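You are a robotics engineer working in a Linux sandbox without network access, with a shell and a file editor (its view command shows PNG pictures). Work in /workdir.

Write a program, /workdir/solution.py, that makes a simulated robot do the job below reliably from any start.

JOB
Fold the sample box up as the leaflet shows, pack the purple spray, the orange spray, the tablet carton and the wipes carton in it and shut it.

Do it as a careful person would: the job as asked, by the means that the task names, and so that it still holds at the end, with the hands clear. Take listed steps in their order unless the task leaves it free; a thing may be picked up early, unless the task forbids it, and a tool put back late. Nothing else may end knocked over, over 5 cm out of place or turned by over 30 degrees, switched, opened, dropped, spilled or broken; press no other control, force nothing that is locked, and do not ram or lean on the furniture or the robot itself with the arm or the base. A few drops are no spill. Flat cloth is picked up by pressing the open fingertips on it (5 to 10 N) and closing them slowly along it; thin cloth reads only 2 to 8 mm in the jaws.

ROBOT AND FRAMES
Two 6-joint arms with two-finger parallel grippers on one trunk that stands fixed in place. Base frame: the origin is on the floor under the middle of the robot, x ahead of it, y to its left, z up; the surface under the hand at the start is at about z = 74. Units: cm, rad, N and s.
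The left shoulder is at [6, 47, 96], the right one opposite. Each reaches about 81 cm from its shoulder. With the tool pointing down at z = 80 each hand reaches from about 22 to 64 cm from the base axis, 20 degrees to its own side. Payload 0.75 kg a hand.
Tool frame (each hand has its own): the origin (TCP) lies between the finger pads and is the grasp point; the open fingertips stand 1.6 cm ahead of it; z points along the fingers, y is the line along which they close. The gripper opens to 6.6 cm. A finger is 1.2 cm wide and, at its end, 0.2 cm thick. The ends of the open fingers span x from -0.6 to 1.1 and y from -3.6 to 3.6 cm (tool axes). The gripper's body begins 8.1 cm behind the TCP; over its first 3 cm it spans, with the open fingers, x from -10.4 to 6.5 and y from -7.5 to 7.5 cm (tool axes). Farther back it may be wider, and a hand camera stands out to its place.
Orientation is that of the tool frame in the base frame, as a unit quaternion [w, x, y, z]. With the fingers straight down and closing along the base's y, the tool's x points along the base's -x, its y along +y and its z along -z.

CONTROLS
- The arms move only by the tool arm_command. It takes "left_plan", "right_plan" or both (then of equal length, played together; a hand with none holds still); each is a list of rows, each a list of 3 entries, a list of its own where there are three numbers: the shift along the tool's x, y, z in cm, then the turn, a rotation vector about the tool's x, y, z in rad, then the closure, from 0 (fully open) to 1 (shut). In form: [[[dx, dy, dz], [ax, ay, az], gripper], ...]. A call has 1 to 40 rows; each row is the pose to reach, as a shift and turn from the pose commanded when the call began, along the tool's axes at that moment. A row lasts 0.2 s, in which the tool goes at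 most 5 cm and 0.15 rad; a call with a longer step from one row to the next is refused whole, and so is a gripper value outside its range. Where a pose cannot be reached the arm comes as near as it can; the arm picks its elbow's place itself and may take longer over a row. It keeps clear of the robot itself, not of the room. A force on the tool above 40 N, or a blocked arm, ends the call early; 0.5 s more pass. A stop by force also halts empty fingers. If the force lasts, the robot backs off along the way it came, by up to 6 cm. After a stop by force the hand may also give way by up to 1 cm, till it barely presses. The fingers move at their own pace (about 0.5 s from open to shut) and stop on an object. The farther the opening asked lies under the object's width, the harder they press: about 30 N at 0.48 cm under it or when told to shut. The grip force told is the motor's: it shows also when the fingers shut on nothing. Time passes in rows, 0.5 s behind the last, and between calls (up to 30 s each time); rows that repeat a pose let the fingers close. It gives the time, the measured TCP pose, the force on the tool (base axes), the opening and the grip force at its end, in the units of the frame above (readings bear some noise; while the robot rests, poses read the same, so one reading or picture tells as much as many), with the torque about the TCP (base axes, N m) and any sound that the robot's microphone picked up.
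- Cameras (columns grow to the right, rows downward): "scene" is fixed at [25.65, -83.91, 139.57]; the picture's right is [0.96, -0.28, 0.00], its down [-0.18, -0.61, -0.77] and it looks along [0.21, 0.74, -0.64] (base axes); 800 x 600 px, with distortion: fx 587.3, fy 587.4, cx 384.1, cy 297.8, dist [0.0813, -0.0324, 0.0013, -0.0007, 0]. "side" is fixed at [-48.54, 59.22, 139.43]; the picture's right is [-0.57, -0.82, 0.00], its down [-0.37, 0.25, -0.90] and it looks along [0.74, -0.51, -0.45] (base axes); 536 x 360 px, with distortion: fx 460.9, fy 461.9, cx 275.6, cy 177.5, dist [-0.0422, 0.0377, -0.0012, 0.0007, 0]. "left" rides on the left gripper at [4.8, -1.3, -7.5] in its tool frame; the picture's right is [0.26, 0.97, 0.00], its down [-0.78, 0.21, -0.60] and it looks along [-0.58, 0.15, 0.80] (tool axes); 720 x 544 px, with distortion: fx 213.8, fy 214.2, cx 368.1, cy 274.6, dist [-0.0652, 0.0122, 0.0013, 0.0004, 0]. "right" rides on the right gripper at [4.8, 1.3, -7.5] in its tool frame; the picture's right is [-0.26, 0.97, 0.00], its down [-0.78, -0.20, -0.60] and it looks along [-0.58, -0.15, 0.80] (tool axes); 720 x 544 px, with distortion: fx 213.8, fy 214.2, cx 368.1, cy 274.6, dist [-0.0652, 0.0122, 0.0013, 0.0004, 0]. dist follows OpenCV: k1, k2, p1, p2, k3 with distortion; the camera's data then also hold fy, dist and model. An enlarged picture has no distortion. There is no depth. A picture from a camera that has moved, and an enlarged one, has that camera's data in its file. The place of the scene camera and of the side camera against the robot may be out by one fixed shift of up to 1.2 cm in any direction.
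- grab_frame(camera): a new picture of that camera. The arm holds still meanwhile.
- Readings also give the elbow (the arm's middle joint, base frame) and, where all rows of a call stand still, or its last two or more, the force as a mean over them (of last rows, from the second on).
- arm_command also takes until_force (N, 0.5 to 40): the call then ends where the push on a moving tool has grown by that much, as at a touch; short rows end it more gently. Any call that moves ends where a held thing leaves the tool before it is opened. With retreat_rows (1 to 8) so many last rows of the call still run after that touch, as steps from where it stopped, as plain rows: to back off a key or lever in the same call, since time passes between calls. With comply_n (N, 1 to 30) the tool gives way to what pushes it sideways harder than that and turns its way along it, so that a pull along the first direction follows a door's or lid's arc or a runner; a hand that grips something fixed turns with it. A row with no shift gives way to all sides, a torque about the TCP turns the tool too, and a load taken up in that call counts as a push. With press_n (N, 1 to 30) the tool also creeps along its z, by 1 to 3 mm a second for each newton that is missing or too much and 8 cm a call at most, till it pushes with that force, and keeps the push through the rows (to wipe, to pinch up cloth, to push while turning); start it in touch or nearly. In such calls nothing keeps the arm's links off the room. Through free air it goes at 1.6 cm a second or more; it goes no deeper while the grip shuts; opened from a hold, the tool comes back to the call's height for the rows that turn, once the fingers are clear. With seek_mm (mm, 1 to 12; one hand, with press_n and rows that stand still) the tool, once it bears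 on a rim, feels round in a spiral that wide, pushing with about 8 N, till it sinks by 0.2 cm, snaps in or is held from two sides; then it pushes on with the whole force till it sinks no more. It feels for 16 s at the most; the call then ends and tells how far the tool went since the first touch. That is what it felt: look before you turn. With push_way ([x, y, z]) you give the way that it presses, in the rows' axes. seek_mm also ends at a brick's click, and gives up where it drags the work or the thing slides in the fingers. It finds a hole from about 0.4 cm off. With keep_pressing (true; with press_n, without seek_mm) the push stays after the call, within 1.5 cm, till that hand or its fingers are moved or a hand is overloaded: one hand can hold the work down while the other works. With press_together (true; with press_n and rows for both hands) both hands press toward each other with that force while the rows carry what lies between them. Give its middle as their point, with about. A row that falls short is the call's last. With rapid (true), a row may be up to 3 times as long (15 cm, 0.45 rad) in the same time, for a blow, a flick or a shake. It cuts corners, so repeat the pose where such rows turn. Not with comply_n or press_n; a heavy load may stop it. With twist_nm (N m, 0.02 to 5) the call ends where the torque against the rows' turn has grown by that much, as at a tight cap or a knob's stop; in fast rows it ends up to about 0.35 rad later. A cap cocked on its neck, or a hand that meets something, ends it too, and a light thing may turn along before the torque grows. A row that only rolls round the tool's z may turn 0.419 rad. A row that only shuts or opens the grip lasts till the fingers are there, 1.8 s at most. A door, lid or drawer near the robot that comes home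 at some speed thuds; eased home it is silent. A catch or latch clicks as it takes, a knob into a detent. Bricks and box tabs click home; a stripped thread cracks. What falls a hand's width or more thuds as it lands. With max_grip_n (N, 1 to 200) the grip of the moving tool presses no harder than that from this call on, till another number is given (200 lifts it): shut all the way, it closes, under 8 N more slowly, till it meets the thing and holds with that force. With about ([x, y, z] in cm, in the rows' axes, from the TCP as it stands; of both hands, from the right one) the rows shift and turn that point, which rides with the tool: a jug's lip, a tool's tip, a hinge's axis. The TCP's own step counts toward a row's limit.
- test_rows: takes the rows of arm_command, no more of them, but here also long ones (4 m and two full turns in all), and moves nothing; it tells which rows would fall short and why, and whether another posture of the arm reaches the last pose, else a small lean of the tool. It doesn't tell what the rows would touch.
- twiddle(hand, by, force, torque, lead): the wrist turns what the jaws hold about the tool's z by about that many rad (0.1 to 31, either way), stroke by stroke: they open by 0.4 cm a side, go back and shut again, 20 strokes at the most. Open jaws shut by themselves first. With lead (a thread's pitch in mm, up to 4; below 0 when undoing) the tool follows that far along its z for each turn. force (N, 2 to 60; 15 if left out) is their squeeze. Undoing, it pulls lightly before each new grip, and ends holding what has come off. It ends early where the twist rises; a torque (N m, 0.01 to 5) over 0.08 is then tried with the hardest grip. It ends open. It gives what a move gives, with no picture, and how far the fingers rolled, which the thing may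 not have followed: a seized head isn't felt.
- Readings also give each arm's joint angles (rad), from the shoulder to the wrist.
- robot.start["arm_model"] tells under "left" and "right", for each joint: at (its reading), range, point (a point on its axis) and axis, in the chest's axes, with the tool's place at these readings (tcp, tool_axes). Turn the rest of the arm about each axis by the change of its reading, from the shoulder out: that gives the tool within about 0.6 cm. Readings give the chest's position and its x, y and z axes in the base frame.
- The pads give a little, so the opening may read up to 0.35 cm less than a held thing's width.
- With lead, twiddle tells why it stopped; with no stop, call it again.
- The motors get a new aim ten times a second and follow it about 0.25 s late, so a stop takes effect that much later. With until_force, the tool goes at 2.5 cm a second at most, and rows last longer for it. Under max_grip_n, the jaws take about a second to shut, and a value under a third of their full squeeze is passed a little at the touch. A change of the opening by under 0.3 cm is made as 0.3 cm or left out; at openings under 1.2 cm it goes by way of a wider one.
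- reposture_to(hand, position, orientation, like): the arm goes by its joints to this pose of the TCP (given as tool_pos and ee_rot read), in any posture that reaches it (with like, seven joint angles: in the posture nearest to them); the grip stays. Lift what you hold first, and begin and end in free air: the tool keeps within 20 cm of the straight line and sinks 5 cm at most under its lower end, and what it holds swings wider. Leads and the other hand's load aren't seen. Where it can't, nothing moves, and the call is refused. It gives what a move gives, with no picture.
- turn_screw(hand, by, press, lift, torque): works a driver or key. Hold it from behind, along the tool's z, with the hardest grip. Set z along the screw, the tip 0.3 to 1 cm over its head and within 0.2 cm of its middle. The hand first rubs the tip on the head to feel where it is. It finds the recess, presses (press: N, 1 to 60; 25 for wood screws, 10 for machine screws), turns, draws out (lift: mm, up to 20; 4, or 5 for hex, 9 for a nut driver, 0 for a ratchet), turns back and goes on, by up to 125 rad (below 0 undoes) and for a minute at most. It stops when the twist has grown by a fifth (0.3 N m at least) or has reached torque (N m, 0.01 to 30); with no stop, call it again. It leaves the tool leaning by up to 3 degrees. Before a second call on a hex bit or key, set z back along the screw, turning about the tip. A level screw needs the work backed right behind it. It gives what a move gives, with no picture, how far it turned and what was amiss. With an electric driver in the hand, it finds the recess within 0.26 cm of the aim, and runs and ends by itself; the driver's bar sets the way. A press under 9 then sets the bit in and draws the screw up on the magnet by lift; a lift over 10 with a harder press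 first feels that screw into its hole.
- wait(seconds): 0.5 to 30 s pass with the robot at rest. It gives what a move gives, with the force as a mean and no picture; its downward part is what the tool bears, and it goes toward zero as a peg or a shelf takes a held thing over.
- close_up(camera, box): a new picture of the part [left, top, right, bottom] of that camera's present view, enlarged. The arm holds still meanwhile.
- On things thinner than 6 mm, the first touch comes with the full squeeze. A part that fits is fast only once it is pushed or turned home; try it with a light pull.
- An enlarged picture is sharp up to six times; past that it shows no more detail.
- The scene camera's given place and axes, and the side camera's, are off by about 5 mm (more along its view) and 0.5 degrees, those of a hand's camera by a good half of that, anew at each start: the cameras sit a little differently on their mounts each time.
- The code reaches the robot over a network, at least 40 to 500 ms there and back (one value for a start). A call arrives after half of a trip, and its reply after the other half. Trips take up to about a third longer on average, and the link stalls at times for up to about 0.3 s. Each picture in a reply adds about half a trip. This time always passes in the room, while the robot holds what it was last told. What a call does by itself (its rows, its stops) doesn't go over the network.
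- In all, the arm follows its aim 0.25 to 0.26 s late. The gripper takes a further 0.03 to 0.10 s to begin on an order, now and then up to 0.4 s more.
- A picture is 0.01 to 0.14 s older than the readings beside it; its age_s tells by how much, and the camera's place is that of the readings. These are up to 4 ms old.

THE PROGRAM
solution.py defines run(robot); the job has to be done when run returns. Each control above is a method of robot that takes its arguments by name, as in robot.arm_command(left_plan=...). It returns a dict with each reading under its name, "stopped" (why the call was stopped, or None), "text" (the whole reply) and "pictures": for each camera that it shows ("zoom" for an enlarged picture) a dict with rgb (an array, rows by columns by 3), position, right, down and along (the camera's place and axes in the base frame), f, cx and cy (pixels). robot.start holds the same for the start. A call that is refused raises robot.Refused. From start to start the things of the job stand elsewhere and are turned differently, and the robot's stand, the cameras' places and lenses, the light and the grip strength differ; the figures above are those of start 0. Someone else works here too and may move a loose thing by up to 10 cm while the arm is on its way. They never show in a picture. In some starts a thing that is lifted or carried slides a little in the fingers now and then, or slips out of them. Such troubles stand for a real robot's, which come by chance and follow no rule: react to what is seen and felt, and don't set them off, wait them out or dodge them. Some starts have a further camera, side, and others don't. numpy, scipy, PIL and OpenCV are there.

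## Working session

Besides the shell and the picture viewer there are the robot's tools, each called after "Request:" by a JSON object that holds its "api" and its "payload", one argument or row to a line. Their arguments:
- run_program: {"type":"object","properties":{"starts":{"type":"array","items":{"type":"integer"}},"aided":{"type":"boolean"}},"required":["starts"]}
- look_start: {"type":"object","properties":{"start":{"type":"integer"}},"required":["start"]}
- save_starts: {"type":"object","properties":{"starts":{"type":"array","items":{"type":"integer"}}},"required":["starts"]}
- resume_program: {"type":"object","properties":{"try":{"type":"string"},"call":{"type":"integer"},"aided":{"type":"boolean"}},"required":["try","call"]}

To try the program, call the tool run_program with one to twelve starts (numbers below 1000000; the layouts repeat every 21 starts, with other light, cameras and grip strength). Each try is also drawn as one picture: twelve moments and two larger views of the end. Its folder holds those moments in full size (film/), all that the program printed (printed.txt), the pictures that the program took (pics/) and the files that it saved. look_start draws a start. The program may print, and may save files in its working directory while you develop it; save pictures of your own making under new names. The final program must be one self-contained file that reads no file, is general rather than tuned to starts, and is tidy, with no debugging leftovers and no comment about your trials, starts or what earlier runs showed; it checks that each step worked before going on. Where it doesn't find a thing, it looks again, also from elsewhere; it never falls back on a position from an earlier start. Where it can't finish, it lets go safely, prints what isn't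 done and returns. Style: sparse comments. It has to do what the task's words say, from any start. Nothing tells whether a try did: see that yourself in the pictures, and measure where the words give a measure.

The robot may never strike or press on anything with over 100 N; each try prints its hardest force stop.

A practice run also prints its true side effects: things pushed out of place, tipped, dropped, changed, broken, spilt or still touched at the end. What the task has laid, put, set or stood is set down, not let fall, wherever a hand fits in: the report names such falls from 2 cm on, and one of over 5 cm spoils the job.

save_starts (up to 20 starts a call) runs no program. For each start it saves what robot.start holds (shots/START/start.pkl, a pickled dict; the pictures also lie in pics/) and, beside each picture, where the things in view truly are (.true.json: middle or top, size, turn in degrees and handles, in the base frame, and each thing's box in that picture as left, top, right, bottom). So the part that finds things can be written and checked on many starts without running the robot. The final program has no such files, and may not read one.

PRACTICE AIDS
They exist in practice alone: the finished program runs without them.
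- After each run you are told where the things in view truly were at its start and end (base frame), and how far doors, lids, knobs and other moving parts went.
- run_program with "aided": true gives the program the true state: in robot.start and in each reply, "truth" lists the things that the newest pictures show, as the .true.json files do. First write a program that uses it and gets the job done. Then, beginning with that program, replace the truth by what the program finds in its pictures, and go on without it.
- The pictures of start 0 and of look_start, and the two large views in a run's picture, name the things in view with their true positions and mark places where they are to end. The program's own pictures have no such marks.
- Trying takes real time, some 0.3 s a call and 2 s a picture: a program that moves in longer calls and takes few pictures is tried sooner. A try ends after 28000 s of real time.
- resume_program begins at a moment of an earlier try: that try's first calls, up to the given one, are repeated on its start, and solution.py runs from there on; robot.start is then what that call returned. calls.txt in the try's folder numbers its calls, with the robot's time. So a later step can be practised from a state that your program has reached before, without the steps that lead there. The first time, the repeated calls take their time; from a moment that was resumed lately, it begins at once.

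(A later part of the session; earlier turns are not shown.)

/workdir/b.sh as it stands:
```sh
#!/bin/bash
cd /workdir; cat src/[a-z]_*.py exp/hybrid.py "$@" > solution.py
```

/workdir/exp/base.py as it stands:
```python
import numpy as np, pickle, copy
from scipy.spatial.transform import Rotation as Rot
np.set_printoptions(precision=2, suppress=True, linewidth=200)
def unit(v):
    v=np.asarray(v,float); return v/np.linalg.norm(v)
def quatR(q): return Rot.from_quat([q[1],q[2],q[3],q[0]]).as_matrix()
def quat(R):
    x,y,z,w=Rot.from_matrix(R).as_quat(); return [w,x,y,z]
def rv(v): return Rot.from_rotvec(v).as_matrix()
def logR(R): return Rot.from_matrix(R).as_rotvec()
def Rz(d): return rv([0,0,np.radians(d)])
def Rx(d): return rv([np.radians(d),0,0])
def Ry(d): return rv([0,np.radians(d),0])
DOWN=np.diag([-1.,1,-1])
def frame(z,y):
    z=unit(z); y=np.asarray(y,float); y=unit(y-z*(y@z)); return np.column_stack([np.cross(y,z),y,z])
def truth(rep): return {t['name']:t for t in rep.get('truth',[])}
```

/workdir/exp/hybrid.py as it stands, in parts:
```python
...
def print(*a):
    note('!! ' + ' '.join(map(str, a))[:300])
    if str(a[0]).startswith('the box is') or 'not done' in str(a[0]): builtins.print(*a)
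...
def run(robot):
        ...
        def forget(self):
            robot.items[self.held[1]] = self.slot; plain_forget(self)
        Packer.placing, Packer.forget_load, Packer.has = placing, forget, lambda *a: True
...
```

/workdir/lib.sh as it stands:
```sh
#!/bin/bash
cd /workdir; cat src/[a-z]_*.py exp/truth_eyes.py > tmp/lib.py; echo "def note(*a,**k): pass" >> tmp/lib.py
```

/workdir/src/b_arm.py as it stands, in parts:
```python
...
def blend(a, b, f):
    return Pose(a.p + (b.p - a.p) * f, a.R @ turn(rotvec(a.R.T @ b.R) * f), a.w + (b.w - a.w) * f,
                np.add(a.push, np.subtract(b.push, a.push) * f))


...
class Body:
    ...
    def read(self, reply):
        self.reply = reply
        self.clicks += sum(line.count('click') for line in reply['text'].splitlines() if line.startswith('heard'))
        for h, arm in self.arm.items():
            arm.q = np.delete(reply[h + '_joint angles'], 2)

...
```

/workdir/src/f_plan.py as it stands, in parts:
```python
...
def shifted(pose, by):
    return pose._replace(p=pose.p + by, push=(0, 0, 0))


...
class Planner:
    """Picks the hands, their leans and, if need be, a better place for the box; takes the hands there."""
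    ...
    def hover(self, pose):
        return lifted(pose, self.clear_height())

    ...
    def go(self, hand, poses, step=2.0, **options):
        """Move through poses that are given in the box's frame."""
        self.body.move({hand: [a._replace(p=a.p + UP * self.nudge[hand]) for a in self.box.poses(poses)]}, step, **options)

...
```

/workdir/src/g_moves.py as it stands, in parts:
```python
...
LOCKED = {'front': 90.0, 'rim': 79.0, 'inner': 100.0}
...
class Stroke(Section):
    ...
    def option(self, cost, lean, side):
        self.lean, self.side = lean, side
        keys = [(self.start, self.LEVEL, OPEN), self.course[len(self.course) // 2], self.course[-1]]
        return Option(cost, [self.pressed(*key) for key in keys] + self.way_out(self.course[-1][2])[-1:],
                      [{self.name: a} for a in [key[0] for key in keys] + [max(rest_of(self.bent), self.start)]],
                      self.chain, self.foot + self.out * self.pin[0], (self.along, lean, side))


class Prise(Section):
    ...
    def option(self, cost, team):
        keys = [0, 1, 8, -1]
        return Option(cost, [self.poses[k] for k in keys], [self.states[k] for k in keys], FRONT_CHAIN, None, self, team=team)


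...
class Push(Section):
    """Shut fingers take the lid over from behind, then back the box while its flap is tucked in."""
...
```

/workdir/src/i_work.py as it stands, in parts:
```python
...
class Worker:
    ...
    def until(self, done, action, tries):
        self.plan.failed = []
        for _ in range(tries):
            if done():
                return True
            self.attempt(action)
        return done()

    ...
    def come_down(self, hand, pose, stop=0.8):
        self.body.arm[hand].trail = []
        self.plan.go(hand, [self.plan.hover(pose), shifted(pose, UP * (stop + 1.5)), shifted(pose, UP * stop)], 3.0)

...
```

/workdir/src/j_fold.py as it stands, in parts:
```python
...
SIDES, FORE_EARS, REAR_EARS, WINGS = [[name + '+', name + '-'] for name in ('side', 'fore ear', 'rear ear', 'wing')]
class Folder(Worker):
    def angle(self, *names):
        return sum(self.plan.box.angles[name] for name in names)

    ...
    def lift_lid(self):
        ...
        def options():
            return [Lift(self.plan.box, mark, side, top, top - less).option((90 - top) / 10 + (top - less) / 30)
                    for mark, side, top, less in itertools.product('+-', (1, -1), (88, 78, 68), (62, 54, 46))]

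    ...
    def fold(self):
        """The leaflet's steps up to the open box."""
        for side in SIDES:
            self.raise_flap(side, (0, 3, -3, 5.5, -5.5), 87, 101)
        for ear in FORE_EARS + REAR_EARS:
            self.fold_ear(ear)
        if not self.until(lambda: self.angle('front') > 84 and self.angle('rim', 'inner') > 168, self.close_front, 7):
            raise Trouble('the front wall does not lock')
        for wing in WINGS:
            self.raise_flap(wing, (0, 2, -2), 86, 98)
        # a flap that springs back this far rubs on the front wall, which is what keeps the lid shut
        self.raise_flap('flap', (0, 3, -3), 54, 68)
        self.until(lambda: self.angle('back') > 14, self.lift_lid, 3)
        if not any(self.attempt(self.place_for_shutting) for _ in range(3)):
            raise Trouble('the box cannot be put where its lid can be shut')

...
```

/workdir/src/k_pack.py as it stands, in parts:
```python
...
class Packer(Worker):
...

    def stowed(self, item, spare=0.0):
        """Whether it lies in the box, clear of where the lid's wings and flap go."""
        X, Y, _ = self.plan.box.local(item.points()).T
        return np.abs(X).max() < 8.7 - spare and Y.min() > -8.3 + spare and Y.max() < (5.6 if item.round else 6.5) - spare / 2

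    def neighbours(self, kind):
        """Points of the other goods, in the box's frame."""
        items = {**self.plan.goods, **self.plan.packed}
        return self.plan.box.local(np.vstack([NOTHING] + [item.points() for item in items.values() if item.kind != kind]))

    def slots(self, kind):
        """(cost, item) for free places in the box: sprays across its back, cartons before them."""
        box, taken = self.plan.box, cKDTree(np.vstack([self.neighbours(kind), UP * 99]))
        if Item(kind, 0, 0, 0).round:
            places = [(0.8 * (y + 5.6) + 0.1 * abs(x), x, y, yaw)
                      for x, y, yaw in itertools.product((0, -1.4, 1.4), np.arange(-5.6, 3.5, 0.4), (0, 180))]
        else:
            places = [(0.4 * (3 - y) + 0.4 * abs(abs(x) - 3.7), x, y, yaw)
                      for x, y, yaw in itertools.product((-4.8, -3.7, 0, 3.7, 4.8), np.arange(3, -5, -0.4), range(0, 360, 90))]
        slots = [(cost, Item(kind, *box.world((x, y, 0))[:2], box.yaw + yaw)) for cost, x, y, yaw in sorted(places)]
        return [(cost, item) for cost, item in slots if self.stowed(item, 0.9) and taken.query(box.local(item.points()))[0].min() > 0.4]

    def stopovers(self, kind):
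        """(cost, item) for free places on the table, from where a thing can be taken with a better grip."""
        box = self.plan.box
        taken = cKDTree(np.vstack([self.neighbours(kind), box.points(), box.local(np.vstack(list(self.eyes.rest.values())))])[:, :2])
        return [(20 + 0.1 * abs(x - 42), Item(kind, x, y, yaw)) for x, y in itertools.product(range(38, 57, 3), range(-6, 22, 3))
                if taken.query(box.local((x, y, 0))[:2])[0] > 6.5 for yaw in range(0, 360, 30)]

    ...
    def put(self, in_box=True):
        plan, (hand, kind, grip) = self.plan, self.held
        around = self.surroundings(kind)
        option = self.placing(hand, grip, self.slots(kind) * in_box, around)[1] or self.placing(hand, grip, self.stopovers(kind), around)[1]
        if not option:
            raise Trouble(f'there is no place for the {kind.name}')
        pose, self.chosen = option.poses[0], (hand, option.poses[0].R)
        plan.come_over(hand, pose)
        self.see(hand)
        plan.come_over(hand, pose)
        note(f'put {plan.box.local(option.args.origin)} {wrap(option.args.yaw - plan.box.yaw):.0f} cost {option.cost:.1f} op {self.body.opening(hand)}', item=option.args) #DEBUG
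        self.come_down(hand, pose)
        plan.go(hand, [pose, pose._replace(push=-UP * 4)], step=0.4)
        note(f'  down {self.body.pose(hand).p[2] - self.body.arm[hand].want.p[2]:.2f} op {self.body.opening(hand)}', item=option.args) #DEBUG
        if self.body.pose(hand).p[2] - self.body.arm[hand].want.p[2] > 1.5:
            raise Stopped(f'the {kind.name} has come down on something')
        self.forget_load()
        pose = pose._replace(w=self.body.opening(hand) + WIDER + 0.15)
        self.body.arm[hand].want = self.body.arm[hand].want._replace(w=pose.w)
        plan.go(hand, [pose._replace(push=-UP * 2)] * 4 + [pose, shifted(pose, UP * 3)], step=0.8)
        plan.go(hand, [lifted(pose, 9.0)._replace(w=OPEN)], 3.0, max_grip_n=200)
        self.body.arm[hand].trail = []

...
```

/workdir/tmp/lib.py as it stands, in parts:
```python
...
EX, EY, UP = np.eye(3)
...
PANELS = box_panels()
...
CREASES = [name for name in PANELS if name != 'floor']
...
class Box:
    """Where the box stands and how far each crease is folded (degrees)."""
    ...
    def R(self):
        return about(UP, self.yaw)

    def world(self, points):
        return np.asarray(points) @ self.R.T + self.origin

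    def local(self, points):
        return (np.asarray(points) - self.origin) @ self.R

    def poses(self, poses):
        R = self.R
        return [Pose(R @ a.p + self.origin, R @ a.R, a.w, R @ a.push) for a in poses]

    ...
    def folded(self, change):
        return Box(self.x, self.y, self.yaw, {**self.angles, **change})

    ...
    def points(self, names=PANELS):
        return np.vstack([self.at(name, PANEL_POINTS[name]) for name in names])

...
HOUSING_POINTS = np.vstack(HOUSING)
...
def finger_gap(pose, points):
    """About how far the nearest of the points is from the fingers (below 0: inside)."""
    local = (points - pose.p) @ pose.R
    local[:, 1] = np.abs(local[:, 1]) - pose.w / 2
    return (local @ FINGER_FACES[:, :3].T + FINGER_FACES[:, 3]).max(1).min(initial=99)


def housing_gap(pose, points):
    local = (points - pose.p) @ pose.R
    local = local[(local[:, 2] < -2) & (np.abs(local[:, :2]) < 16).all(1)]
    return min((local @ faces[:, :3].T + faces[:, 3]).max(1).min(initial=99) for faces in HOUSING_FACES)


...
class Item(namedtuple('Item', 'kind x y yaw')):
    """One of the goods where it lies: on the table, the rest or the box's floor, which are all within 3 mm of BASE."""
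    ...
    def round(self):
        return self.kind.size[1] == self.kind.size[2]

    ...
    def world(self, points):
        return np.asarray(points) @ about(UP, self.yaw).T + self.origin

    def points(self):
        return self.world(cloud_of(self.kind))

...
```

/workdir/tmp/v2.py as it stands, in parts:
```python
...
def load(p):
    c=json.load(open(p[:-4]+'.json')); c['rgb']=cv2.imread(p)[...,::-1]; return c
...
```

```bash
cd /workdir && ./lib.sh && cat > tmp/dbg2.py <<'EOF'
from tmp.lib import *
class B: load={}
plan=Planner(B())
A=dict.fromkeys(CREASES,0.0); A.update(LOCKED); A.update({n:90. for n in SIDES+FORE_EARS+REAR_EARS+WINGS}); A['flap']=60.
for back in (10,14,18,22,26,30):
  for lid in (0,5):
    plan.box=Box(35,-4,0,{**A,'back':back,'lid':lid})
    for tilt in (-55,-45):
        o=Push(plan.box,0,-1,tilt).option(0)
        others=[n for n in PANELS if n not in o.touches]
        steps=list(zip(o.poses,o.folds))
        for pose,folds in (steps[0],steps[-1]):
            steps+=[(blend(pose,plan.hover(pose),f),folds) for f in (.25,.5,.75)]
        out=[]
        for k,(pose,folds) in enumerate(steps):
            box=plan.box.folded(folds); raised=box.points(others)
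            a,b,c=(HOUSING_POINTS@pose.R[2]).min()+pose.p[2], housing_gap(pose,box.points()), finger_gap(pose,raised[raised[:,2]>.5])
            if a<1.3 or b<.8 or c<.3: out.append((k,round(a,1),round(b,1),round(c,1)))
        print(back,lid,tilt,np.round(o.poses[0].p,1),np.round(o.poses[1].p,1),out)
EOF
PYTHONPATH=$PYTHONPATH:. python3 tmp/dbg2.py
```

```text
10 0 -55 [  0.2 -30.8  -2.1] [  0.2 -27.8  -2.1] [(0, np.float64(-3.9), np.float64(3.5), np.float64(7.1)), (1, np.float64(-3.9), np.float64(1.9), np.float64(6.5)), (6, np.float64(-0.5), np.float64(5.1), np.float64(7.8))]
10 0 -45 [  0.2 -31.3  -2.2] [  0.2 -28.3  -2.2] [(0, np.float64(-2.1), np.float64(2.3), np.float64(6.7)), (1, np.float64(-2.1), np.float64(1.6), np.float64(6.3)), (6, np.float64(1.2), np.float64(4.3), np.float64(7.4))]
10 5 -55 [  0.2 -30.8  -0.7] [  0.2 -27.8  -0.7] [(0, np.float64(-2.6), np.float64(3.9), np.float64(7.3)), (1, np.float64(-2.6), np.float64(2.1), np.float64(6.6)), (6, np.float64(0.9), np.float64(99.0), np.float64(8.0))]
10 5 -45 [  0.2 -31.2  -0.8] [  0.2 -28.2  -0.8] [(0, np.float64(-0.8), np.float64(2.7), np.float64(6.8)), (1, np.float64(-0.8), np.float64(1.7), np.float64(6.4))]
14 0 -55 [  0.2 -30.8  -0.7] [  0.2 -27.8  -0.7] [(0, np.float64(-2.5), np.float64(3.9), np.float64(7.3)), (1, np.float64(-2.5), np.float64(2.0), np.float64(6.6)), (6, np.float64(1.0), np.float64(99.0), np.float64(8.0))]
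14 0 -45 [  0.2 -31.2  -0.8] [  0.2 -28.2  -0.8] [(0, np.float64(-0.7), np.float64(2.6), np.float64(6.8)), (1, np.float64(-0.7), np.float64(1.7), np.float64(6.4))]
14 5 -55 [  0.2 -30.6   0.7] [  0.2 -27.6   0.7] [(0, np.float64(-1.2), np.float64(4.3), np.float64(7.4)), (1, np.float64(-1.2), np.float64(2.2), np.float64(6.7))]
14 5 -45 [  0.2 -31.    0.6] [  0.2 -28.    0.6] [(0, np.float64(0.6), np.float64(3.0), np.float64(7.0)), (1, np.float64(0.6), np.float64(1.8), np.float64(6.5))]
18 0 -55 [  0.2 -30.6   0.7] [  0.2 -27.6   0.7] [(0, np.float64(-1.1), np.float64(4.3), np.float64(7.4)), (1, np.float64(-1.1), np.float64(2.2), np.float64(6.7))]
18 0 -45 [  0.2 -31.    0.6] [  0.2 -28.    0.6] [(0, np.float64(0.7), np.float64(3.0), np.float64(6.9)), (1, np.float64(0.7), np.float64(1.8), np.float64(6.5))]
18 5 -55 [  0.2 -30.3   2. ] [  0.2 -27.3   2. ] [(0, np.float64(0.2), np.float64(4.7), np.float64(7.4)), (1, np.float64(0.2), np.float64(2.4), np.float64(6.8))]
18 5 -45 [  0.2 -30.8   2. ] [  0.2 -27.8   2. ] []
22 0 -55 [  0.2 -30.3   2.1] [  0.2 -27.3   2.1] [(0, np.float64(0.3), np.float64(4.7), np.float64(7.4)), (1, np.float64(0.3), np.float64(2.3), np.float64(6.8))]
22 0 -45 [  0.2 -30.8   2. ] [  0.2 -27.8   2. ] []
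22 5 -55 [  0.2 -30.    3.4] [  0.2 -27.    3.4] []
22 5 -45 [  0.2 -30.4   3.3] [  0.2 -27.4   3.3] []
26 0 -55 [  0.2 -30.    3.5] [  0.2 -27.    3.5] []
26 0 -45 [  0.2 -30.4   3.4] [  0.2 -27.4   3.4] []
26 5 -55 [  0.2 -29.6   4.7] [  0.2 -26.6   4.7] []
26 5 -45 [  0.2 -30.    4.7] [  0.2 -27.    4.7] []
30 0 -55 [  0.2 -29.5   4.8] [  0.2 -26.5   4.8] []
30 0 -45 [  0.2 -30.    4.7] [  0.2 -27.    4.7] []
30 5 -55 [  0.2 -29.    6. ] [  0.2 -26.    6. ] []
30 5 -45 [  0.2 -29.5   6. ] [  0.2 -26.5   6. ] []
```

```bash
cd /workdir && python3 - <<'EOF'
p='src/j_fold.py'; s=open(p).read()
s=s.replace("option((90 - top) / 10 + (top - less) / 30)","option(((88 - top) / 8) ** 2 + (top - less) / 30)")
s=s.replace("self.until(lambda: self.angle('back') > 14, self.lift_lid, 3)","self.until(lambda: self.angle('back', 'lid') > 22, self.lift_lid, 4)")
open(p,'w').write(s)
EOF
./b.sh && time python3 mock.py 9; cat /tmp/mk/9/log.txt | cut -c1-160 | grep -A60 ' lift '
```

```text
the tablet carton is not packed; not done: packing it, shutting it
mock ok 1370.9999999999986 574
 726 1027 lift right ('-', 1, 78, 24)
 730 1031    miss left -2.00
 738 1041   top op 0.0 | (38.3,-8.9,-4) back=-0 lid=0 rear ear+=0 rear ear-=0 wing+=0 wing-=0
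 763 1081  drag right to (38.3,0.1,0) | (38.3,-8.9,-4) side+=0 side-=0
 763 1081   check purple spray False [-10.7  26.1   0.3] -2 | err 0.0,0.0,0 true 27.6,26.2,76.1,-2 tilt 90
 771 1095 pick left purple spray (Grip(flip=1, lean=46, along=0), 0) | err 0.0,0.0,0 true 27.6,26.2,76.1,-2 tilt 90
 773 1097   between True | err 0.0,0.0,0 true 27.6,26.2,76.1,-2 tilt 90
 775 1099    miss left -0.85
 777 1103   gripped 0.0 0N | err 0.0,0.0,0 true 27.6,26.2,76.1,-2 tilt 90
 789 1120 put [-1.4 -5.6  0.3] -180 cost 0.1 op 0.0 | err 9.3,-31.7,-178 true 27.6,26.2,76.1,-2 tilt 90
 793 1124   down -1.20 op 0.0 | err 9.3,-31.7,-178 true 27.6,26.2,76.1,-2 tilt 90
 797 1128   check purple spray True [-1.4 -5.6  0.3] -180 | err 9.3,-31.7,-178 true 27.6,26.2,76.1,-2 tilt 90
 797 1128   check orange spray False [-10.9  19.7   0.3] -2 | err 0.0,0.0,0 true 27.4,19.8,76.1,-2 tilt 90
 802 1136 pick left orange spray (Grip(flip=-1, lean=24, along=0), 0) | err 0.0,0.0,0 true 27.4,19.8,76.1,-2 tilt 90
 804 1138   between True | err 0.0,0.0,0 true 27.4,19.8,76.1,-2 tilt 90
 806 1140    miss left -0.89
 808 1144   gripped 0.0 0N | err 0.0,0.0,0 true 27.4,19.8,76.1,-2 tilt 90
 820 1161 put [ 0.  -0.8  0.3] -180 cost 3.8 op 0.0 | err 10.9,-20.5,-178 true 27.4,19.8,76.1,-2 tilt 90
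 824 1165   down -1.77 op 0.0 | err 10.9,-20.5,-178 true 27.4,19.8,76.1,-2 tilt 90
 828 1169   check orange spray True [ 0.  -0.8  0.3] -180 | err 10.9,-20.5,-178 true 27.4,19.8,76.1,-2 tilt 90
 828 1169   check tablet carton False [12.  14.   0.3] 4 | err 0.0,0.0,0 true 50.3,14.1,75.1,4 tilt 0
 833 1175 pick left tablet carton (Grip(flip=1, lean=-12, along=0), 0) | err 0.0,0.0,0 true 50.3,14.1,75.1,4 tilt 0
 835 1178   between True | err 0.0,0.0,0 true 50.3,14.1,75.1,4 tilt 0
 837 1179    miss left -1.60
 839 1183   gripped 0.0 0N | err 0.0,0.0,0 true 50.3,14.1,75.1,4 tilt 0
 849 1194 put [ 2.7 14.9  0.3] 0 cost 20.1 op 0.0 | err -9.3,0.9,-4 true 50.3,14.1,75.1,4 tilt 0
 853 1197   down -1.43 op 0.0 | err -9.3,0.9,-4 true 50.3,14.1,75.1,4 tilt 0
 857 1202   check tablet carton False [ 2.7 14.9  0.3] 0 | err -9.3,0.9,-4 true 50.3,14.1,75.1,4 tilt 0
 862 1207 pick left tablet carton (Grip(flip=1, lean=0, along=0), 0) | err -9.3,0.9,-4 true 50.3,14.1,75.1,4 tilt 0
 864 1210   between True | err -9.3,0.9,-4 true 50.3,14.1,75.1,4 tilt 0
 866 1212    miss left -1.78
 868 1215   gripped 0.0 0N | err -9.3,0.9,-4 true 50.3,14.1,75.1,4 tilt 0
 878 1225 put [ 2.7 14.9  0.3] 0 cost 20.1 op 0.0 | err -9.3,0.9,-4 true 50.3,14.1,75.1,4 tilt 0
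 882 1229   down -1.43 op 0.0 | err -9.3,0.9,-4 true 50.3,14.1,75.1,4 tilt 0
 886 1234   check tablet carton False [ 2.7 14.9  0.3] 0 | err -9.3,0.9,-4 true 50.3,14.1,75.1,4 tilt 0
 891 1239 pick left tablet carton (Grip(flip=1, lean=0, along=0), 0) | err -9.3,0.9,-4 true 50.3,14.1,75.1,4 tilt 0
 893 1241   between True | err -9.3,0.9,-4 true 50.3,14.1,75.1,4 tilt 0
 895 1243    miss left -1.78
 897 1246   gripped 0.0 0N | err -9.3,0.9,-4 true 50.3,14.1,75.1,4 tilt 0
 907 1257 put [ 2.7 14.9  0.3] 0 cost 20.1 op 0.0 | err -9.3,0.9,-4 true 50.3,14.1,75.1,4 tilt 0
 911 1260   down -1.43 op 0.0 | err -9.3,0.9,-4 true 50.3,14.1,75.1,4 tilt 0
 915 1265   check tablet carton False [ 2.7 14.9  0.3] 0 | err -9.3,0.9,-4 true 50.3,14.1,75.1,4 tilt 0
 920 1270 pick left tablet carton (Grip(flip=1, lean=0, along=0), 0) | err -9.3,0.9,-4 true 50.3,14.1,75.1,4 tilt 0
 922 1272   between True | err -9.3,0.9,-4 true 50.3,14.1,75.1,4 tilt 0
 924 1274    miss left -1.78
 926 1278   gripped 0.0 0N | err -9.3,0.9,-4 true 50.3,14.1,75.1,4 tilt 0
 936 1288 put [ 2.7 14.9  0.3] 0 cost 20.1 op 0.0 | err -9.3,0.9,-4 true 50.3,14.1,75.1,4 tilt 0
 940 1291   down -1.43 op 0.0 | err -9.3,0.9,-4 true 50.3,14.1,75.1,4 tilt 0
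 944 1296   check tablet carton False [ 2.7 14.9  0.3] 0 | err -9.3,0.9,-4 true 50.3,14.1,75.1,4 tilt 0
 949 1301 pick left tablet carton (Grip(flip=1, lean=0, along=0), 0) | err -9.3,0.9,-4 true 50.3,14.1,75.1,4 tilt 0
 951 1303   between True | err -9.3,0.9,-4 true 50.3,14.1,75.1,4 tilt 0
 953 1305    miss left -1.78
 955 1309   gripped 0.0 0N | err -9.3,0.9,-4 true 50.3,14.1,75.1,4 tilt 0
 965 1319 put [ 2.7 14.9  0.3] 0 cost 20.1 op 0.0 | err -9.3,0.9,-4 true 50.3,14.1,75.1,4 tilt 0
 969 1323   down -1.43 op 0.0 | err -9.3,0.9,-4 true 50.3,14.1,75.1,4 tilt 0
 973 1327   check tablet carton False [ 2.7 14.9  0.3] 0 | err -9.3,0.9,-4 true 50.3,14.1,75.1,4 tilt 0
 978 1332 pick left tablet carton (Grip(flip=1, lean=0, along=0), 0) | err -9.3,0.9,-4 true 50.3,14.1,75.1,4 tilt 0
 980 1335   between True | err -9.3,0.9,-4 true 50.3,14.1,75.1,4 tilt 0
 982 1336    miss left -1.78
 984 1340   gripped 0.0 0N | err -9.3,0.9,-4 true 50.3,14.1,75.1,4 tilt 0
 994 1350 put [ 2.7 14.9  0.3] 0 cost 20.1 op 0.0 | err -9.3,0.9,-4 true 50.3,14.1,75.1,4 tilt 0
real	0m32.568s
user	0m31.904s
sys	0m0.100s
```

```bash
cd /workdir && python3 - <<'EOF'
p='src/k_pack.py'; s=open(p).read()
old=s[s.index("    def stowed("):s.index("    def neighbours(")]
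s=s.replace(old,'''    def within(self, item, across, back, front):
        X, Y, _ = self.plan.box.local(item.points()).T
        return np.abs(X).max() < across and Y.min() > -back and Y.max() < front

    def stowed(self, item):
        """Whether it lies in the box, clear of where the lid's wings and flap go."""
        return self.within(item, 8.8, 8.4, 6.6)

''')
old=s[s.index("        if Item(kind, 0, 0, 0).round:"):s.index("    def stopovers(")]
s=s.replace(old,'''        if Item(kind, 0, 0, 0).round:
            places = [(2 * (y + 5.7) + 0.1 * abs(x), x, y, yaw)
                      for x, y, yaw in itertools.product((0, -1.6, 1.6), np.arange(-5.7, 3.5, 0.25), (0, 180))]
        else:
            places = [(0.6 * abs(y - 3.4) + 0.4 * abs(abs(x) - 3.7), x, y, yaw)
                      for x, y, yaw in itertools.product((-4.8, -3.7, 0, 3.7, 4.8), np.arange(4.4, -5.5, -0.25), range(0, 360, 90))]
        slots = [(cost, Item(kind, *box.world((x, y, 0))[:2], box.yaw + yaw)) for cost, x, y, yaw in sorted(places)]
        return [(cost, item) for cost, item in slots
                if self.within(item, 8.2, 7.3, 6.95) and taken.query(box.local(item.points()))[0].min() > 0.2]

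''')
s=s.replace('''        self.come_down(hand, pose)
        plan.go(hand, [pose, pose._replace(push=-UP * 4)], step=0.4)
''','''        self.come_down(hand, pose)
        if self.within(option.args, 8.2, 7.3, 6.95):
            pose = shifted(pose, -EY * max(plan.box.local(option.args.points())[:, 1].max() - 5.8, 0))
        plan.go(hand, [shifted(pose, UP * 0.5), pose, pose._replace(push=-UP * 4)], step=0.4)
''')
open(p,'w').write(s)
p='exp/hybrid.py'; s=open(p).read()
s=s.replace("robot.items[self.held[1]] = self.slot; plain_forget(self)","it = self.slot; d = self.plan.box.R @ EY * max(self.plan.box.local(it.points())[:, 1].max() - 5.8, 0) * self.within(it, 8.2, 7.3, 6.95)\n            robot.items[self.held[1]] = it._replace(x=it.x - d[0], y=it.y - d[1]); plain_forget(self)")
open(p,'w').write(s)
EOF
cat > mocks.sh <<'EOF'
#!/bin/bash
cd /workdir; echo "$@" | tr ' ' '\n' | OMP_NUM_THREADS=1 OPENBLAS_NUM_THREADS=1 xargs -P 2 -I{} sh -c 'echo "{}: $(python3 mock.py {} 2>&1 | tail -3 | cut -c1-150 | tr "\n" " ") drags $(grep -c " drag " /tmp/mk/{}/log.txt) puts $(grep -c " put " /tmp/mk/{}/log.txt) !! $(grep -c "!!" /tmp/mk/{}/log.txt)"'
EOF
chmod +x mocks.sh; ./b.sh; time ./mocks.sh $(seq 0 19)
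```

```text
0: the box is folded, packed and shut mock ok 1400.1999999999987 553  drags 7 puts 4 !! 1
1: the box is folded, packed and shut mock ok 1402.3999999999992 546  drags 6 puts 4 !! 1
3: the wipes carton is not packed; not done: packing it, shutting it mock ok 1369.6000000000013 562  drags 8 puts 3 !! 13
2: the box is folded, packed and shut mock ok 1422.1999999999994 548  drags 6 puts 4 !! 1
4: the box is folded, packed and shut mock ok 1351.3999999999985 538  drags 6 puts 4 !! 1
5: the box is folded, packed and shut mock ok 1397.9999999999989 549  drags 7 puts 4 !! 1
7: the box is folded, packed and shut mock ok 1387.5999999999985 538  drags 5 puts 4 !! 1
6: the box is folded, packed and shut mock ok 1443.1999999999994 570  drags 9 puts 4 !! 1
9: the box is folded, packed and shut mock ok 1337.5999999999992 535  drags 6 puts 4 !! 1
8: the wipes carton is not packed; not done: packing it, shutting it mock ok 1359.4000000000012 553  drags 6 puts 3 !! 13
10: the box is folded, packed and shut mock ok 1411.7999999999986 569  drags 9 puts 5 !! 1
11: the purple spray is not packed; not done: packing it, shutting it mock ok 1371.3999999999994 566  drags 9 puts 6 !! 1
13: the wipes carton is not packed; not done: packing it, shutting it mock ok 1324.8000000000006 537  drags 5 puts 3 !! 13
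12: the box is folded, packed and shut mock ok 1341.5999999999988 534  drags 6 puts 4 !! 1
15: the purple spray is not packed; not done: packing it, shutting it mock ok 1263.6 526  drags 4 puts 6 !! 1
14: the wipes carton is not packed; not done: packing it, shutting it mock ok 1331.0000000000007 548  drags 6 puts 3 !! 13
16: the box is folded, packed and shut mock ok 1342.3999999999987 532  drags 5 puts 4 !! 1
17: the wipes carton is not packed; not done: packing it, shutting it mock ok 1282.6000000000008 535  drags 5 puts 3 !! 13
18: the box is folded, packed and shut mock ok 1393.9999999999986 551  drags 7 puts 4 !! 1
19: the box is folded, packed and shut mock ok 1377.1999999999985 537  drags 5 puts 4 !! 1
real	4m54.089s
user	9m28.787s
sys	0m2.190s
```

```bash
cd /tmp/mk; for n in 3 8 13 14 17 11 15 10; do echo "== $n"; grep ' drag ' $n/log.txt | tail -1 | cut -c1-50; grep -E ' pick | put |!!' $n/log.txt | cut -c10-150 | sed 's/| err.*true/ /' | uniq | head -8; done
```

```text
== 3
 800 1151  drag right to (34.8,-3.3,0) | (44.8,-18
 pick left purple spray (Grip(flip=-1, lean=42, along=0), 0)   40.4,10.7,76.1,175 tilt 90
 put [ 1.6  -2.95  0.3 ] -180 cost 5.7 op 0.0   40.4,10.7,76.1,175 tilt 90
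 pick left orange spray (Grip(flip=1, lean=46, along=0), 0)   41.0,17.0,76.1,175 tilt 90
 put [ 0.  -2.7  0.3] -180 cost 7.9 op 0.0   41.0,17.0,76.1,175 tilt 90
 pick left tablet carton (Grip(flip=-1, lean=42, along=0), 0)   56.7,2.7,75.1,110 tilt 0
 put [3.7 2.4 0.3] -180 cost 2.4 op 0.0   56.7,2.7,75.1,110 tilt 0
 !! no hand can take the wipes carton
 !! the wipes carton is not packed; not done: packing it, shutting it
== 8
 788 1149  drag right to (40.4,1.8,12) | (44.4,-7.
 pick left purple spray (Grip(flip=1, lean=-42, along=0), 0)   40.3,26.4,76.1,3 tilt 90
 put [ 0.  -2.7  0.3] 0 cost 6.1 op 0.0   40.3,26.4,76.1,3 tilt 90
 pick left orange spray (Grip(flip=1, lean=-34, along=0), 0)   40.6,20.0,76.1,3 tilt 90
 put [-1.6  -2.95  0.3 ] 0 cost 7.6 op 0.0   40.6,20.0,76.1,3 tilt 90
 pick left tablet carton (Grip(flip=1, lean=-12, along=0), 0)   56.6,18.7,75.1,-26 tilt 0
 put [-3.7  3.4  0.3] -90 cost 0.0 op 0.0   56.6,18.7,75.1,-26 tilt 0
 !! no hand can take the wipes carton
 !! the wipes carton is not packed; not done: packing it, shutting it
== 13
 604  872  drag right to (37.4,-0.1,0) | (43.4,-9.
 pick left purple spray (Grip(flip=1, lean=-42, along=0), 0)   37.7,17.5,76.1,266 tilt 90
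 put [ 0.  -5.7  0.3] 0 cost 0.3 op 0.0   37.7,17.5,76.1,266 tilt 90
 pick left orange spray (Grip(flip=1, lean=-34, along=0), 0)   31.3,18.0,76.1,266 tilt 90
 put [-1.6  -5.45  0.3 ] 0 cost 2.6 op 0.0   31.3,18.0,76.1,266 tilt 90
 pick left tablet carton (Grip(flip=1, lean=0, along=0), 0)   47.1,15.8,75.1,-169 tilt 0
 put [-3.7  3.4  0.3] 90 cost 0.0 op 0.0   47.1,15.8,75.1,-169 tilt 0
 !! no hand can take the wipes carton
 !! the wipes carton is not packed; not done: packing it, shutting it
== 14
 768 1098  drag right to (37.8,-3.6,-12) | (41.8,-
 pick left purple spray (Grip(flip=1, lean=34, along=0), 0)   37.3,20.3,76.1,-24 tilt 90
 put [-1.6  -5.45  0.3 ] -180 cost 1.0 op 0.0   37.3,20.3,76.1,-24 tilt 90
 pick left orange spray (Grip(flip=1, lean=24, along=0), 0)   34.7,14.4,76.1,-24 tilt 90
 put [-1.6 -1.2  0.3] -180 cost 11.0 op 0.0   34.7,14.4,76.1,-24 tilt 90
 pick left tablet carton (Grip(flip=1, lean=-12, along=0), -12)   51.3,12.2,75.1,44 tilt 0
 put [-3.7  3.4  0.3] -90 cost 0.0 op 0.0   51.3,12.2,75.1,44 tilt 0
 !! no hand can take the wipes carton
 !! the wipes carton is not packed; not done: packing it, shutting it
== 17
 752 1069  drag right to (37.9,-2.4,-12) | (39.9,-
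 pick left purple spray (Grip(flip=1, lean=-34, along=0), 0)   42.1,19.0,76.1,-76 tilt 90
 put [ 0.  -5.7  0.3] 0 cost 0.2 op 0.0   42.1,19.0,76.1,-76 tilt 90
 pick left orange spray (Grip(flip=1, lean=-42, along=0), 0)   35.9,17.4,76.1,-76 tilt 90
 put [ 0.   -5.45  0.3 ] 0 cost 2.4 op 0.0   35.9,17.4,76.1,-76 tilt 90
 pick left tablet carton (Grip(flip=1, lean=-12, along=0), 0)   52.0,14.8,75.1,7 tilt 0
 put [-3.7  3.4  0.3] -90 cost 0.0 op 0.0   52.0,14.8,75.1,7 tilt 0
 !! no hand can take the wipes carton
 !! the wipes carton is not packed; not done: packing it, shutting it
== 11
 810 1156  drag left to (34.0,-2.4,12) | (46.0,-11
 pick left purple spray (Grip(flip=1, lean=0, along=0), 0)   35.3,20.0,76.1,3 tilt 90
 put [18.02  7.82  0.3 ] -42 cost 20.8 op 0.0   35.3,20.0,76.1,3 tilt 90
 pick left purple spray (Grip(flip=1, lean=-12, along=0), 0)   35.3,20.0,76.1,3 tilt 90
 put [17.4   4.89  0.3 ] -72 cost 20.8 op 0.0   35.3,20.0,76.1,3 tilt 90
 pick left purple spray (Grip(flip=-1, lean=-12, along=0), 0)   35.3,20.0,76.1,3 tilt 90
 put [17.4   4.89  0.3 ] -72 cost 20.8 op 0.0   35.3,20.0,76.1,3 tilt 90
 pick left purple spray (Grip(flip=-1, lean=-12, along=0), 0)   35.3,20.0,76.1,3 tilt 90
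 put [17.4   4.89  0.3 ] -72 cost 20.8 op 0.0   35.3,20.0,76.1,3 tilt 90
== 15
 736 1041  drag right to (31.9,-3.9,0) | (35.9,-3.
 pick left purple spray (Grip(flip=1, lean=0, along=0), 0)   28.4,19.5,76.1,157 tilt 90
 put [ 9.1 15.9  0.3] 0 cost 20.1 op 0.0   28.4,19.5,76.1,157 tilt 90
 pick left purple spray (Grip(flip=1, lean=0, along=0), 0)   28.4,19.5,76.1,157 tilt 90
 put [ 9.1 15.9  0.3] 0 cost 20.1 op 0.0   28.4,19.5,76.1,157 tilt 90
 pick left purple spray (Grip(flip=1, lean=0, along=0), 0)   28.4,19.5,76.1,157 tilt 90
 put [ 9.1 15.9  0.3] 0 cost 20.1 op 0.0   28.4,19.5,76.1,157 tilt 90
 pick left purple spray (Grip(flip=1, lean=0, along=0), 0)   28.4,19.5,76.1,157 tilt 90
 put [ 9.1 15.9  0.3] 0 cost 20.1 op 0.0   28.4,19.5,76.1,157 tilt 90
== 10
 804 1146  drag right to (31.9,-3.6,-12) | (43.9,-
 pick left purple spray (Grip(flip=1, lean=0, along=0), 0)   37.1,20.3,76.1,-41 tilt 90
 put [ 9.22 14.84  0.3 ] 12 cost 20.2 op 0.0   37.1,20.3,76.1,-41 tilt 90
 pick left purple spray (Grip(flip=1, lean=-34, along=0), 0)   37.1,20.3,76.1,-41 tilt 90
 put [ 1.6 -5.2  0.3] 0 cost 2.5 op 0.0   37.1,20.3,76.1,-41 tilt 90
 pick left orange spray (Grip(flip=1, lean=-12, along=0), 0)   32.9,15.5,76.1,-41 tilt 90
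 put [-1.6  -0.95  0.3 ] 0 cost 10.8 op 0.0   32.9,15.5,76.1,-41 tilt 90
 pick left tablet carton (Grip(flip=-1, lean=-12, along=0), 0)   48.6,20.0,75.1,-77 tilt 0
 put [3.7 3.4 0.3] -90 cost 0.0 op 0.0   48.6,20.0,75.1,-77 tilt 0
```

```bash
cd /workdir && cat > tmp/dbg3.py <<'EOF'
import json,glob,numpy as np
for n in range(20):
    T={}
    for c in ['scene','left','right','side']:
        for t in json.load(open(f'/workdir/shots/{n}/pics/000_{c}.true.json'))['things']: T[t['name']]=t
    s=f'{n:2d} '
    for k in ['purple spray','orange spray','tablet carton','wipes carton']:
        g=T.get(k); x,y=g['centre'][:2]; rad=np.degrees(np.arctan2(y-47,x-6))
        s+=f"| {x:.0f},{y:.0f} d{np.hypot(x-6,y-47):.0f} rel{((g['yaw']+90*('spray' in k)-rad)+90)%180-90:4.0f} "
    L=[t for t in T if 'leaflet' in t]
    s+=' '.join(f"{t}:{np.round(T[t].get('centre',T[t].get('top')))[:2]}" for t in L)
    print(s)
print([ (k,v.get('size')) for k,v in T.items() if 'sample box' not in k])
EOF
python3 tmp/dbg3.py
```

```text
 0 | 32,20 d37 rel -68 | 37,17 d43 rel -71 | 66,16 d68 rel -16 | 54,18 d56 rel -58 
 1 | 40,24 d41 rel -47 | 34,23 d37 rel -40 | 49,18 d52 rel -77 | 59,28 d57 rel -79 
 2 | 37,22 d40 rel -55 | 44,22 d45 rel -59 | 63,12 d67 rel -55 | 63,21 d63 rel  37 
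 3 | 40,11 d50 rel  42 | 41,17 d46 rel  36 | 57,3 d67 rel -29 | 62,15 d65 rel  71 
 4 | 39,26 d39 rel  46 | 40,20 d44 rel  52 | 54,25 d52 rel -25 | 67,22 d66 rel  57 
 5 | 41,26 d41 rel -66 | 47,25 d47 rel -70 | 71,25 d68 rel  -5 | 61,17 d63 rel -74 
 6 | 39,18 d44 rel  44 | 39,24 d40 rel  37 | 72,23 d70 rel  46 | 59,25 d58 rel -85 
 7 | 34,25 d35 rel  63 | 36,19 d41 rel  68 | 49,27 d47 rel -46 | 54,17 d56 rel -84 
 8 | 40,26 d40 rel  34 | 41,20 d44 rel  41 | 57,19 d58 rel   3 | 67,27 d64 rel -87 
 9 | 28,26 d30 rel  42 | 27,20 d35 rel  50 | 50,14 d55 rel  41 | 52,25 d51 rel  63 
10 | 37,20 d41 rel  -0 | 33,16 d41 rel   9 | 49,20 d50 rel -45 | 63,18 d63 rel  44 
11 | 35,20 d40 rel  46 | 36,14 d45 rel  51 | 49,22 d50 rel -31 | 57,20 d58 rel -89 
12 | 36,21 d40 rel  47 | 36,14 d45 rel  52 | 55,9 d62 rel  42 | 60,18 d61 rel -71 
13 | 38,18 d43 rel -51 | 31,18 d38 rel -45 | 47,16 d52 rel  48 | 61,21 d61 rel -83 
14 | 37,20 d41 rel  16 | 35,14 d43 rel  25 | 51,12 d57 rel  82 | 63,20 d63 rel -84 
15 | 28,20 d35 rel  28 | 31,25 d33 rel  18 | 44,27 d43 rel -78 | 56,19 d57 rel  -2 
16 | 40,26 d40 rel  44 | 42,19 d45 rel  50 | 55,23 d54 rel -64 | 62,25 d60 rel -55 
17 | 42,19 d46 rel -38 | 36,17 d42 rel -31 | 52,15 d56 rel  42 | 64,11 d68 rel  86 
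18 | 29,26 d31 rel  54 | 31,20 d37 rel  60 | 42,28 d41 rel -44 | 50,26 d49 rel  50 
19 | 34,24 d36 rel -50 | 27,24 d31 rel -43 | 59,18 d61 rel  82 | 47,20 d49 rel  18 
[('purple spray', [3.1, 3.1, 11.6]), ('orange spray', [3.1, 3.1, 11.6]), ('tablet carton', [6.0, 4.0, 2.2]), ('wipes carton', [6.0, 4.5, 2.0])]
```

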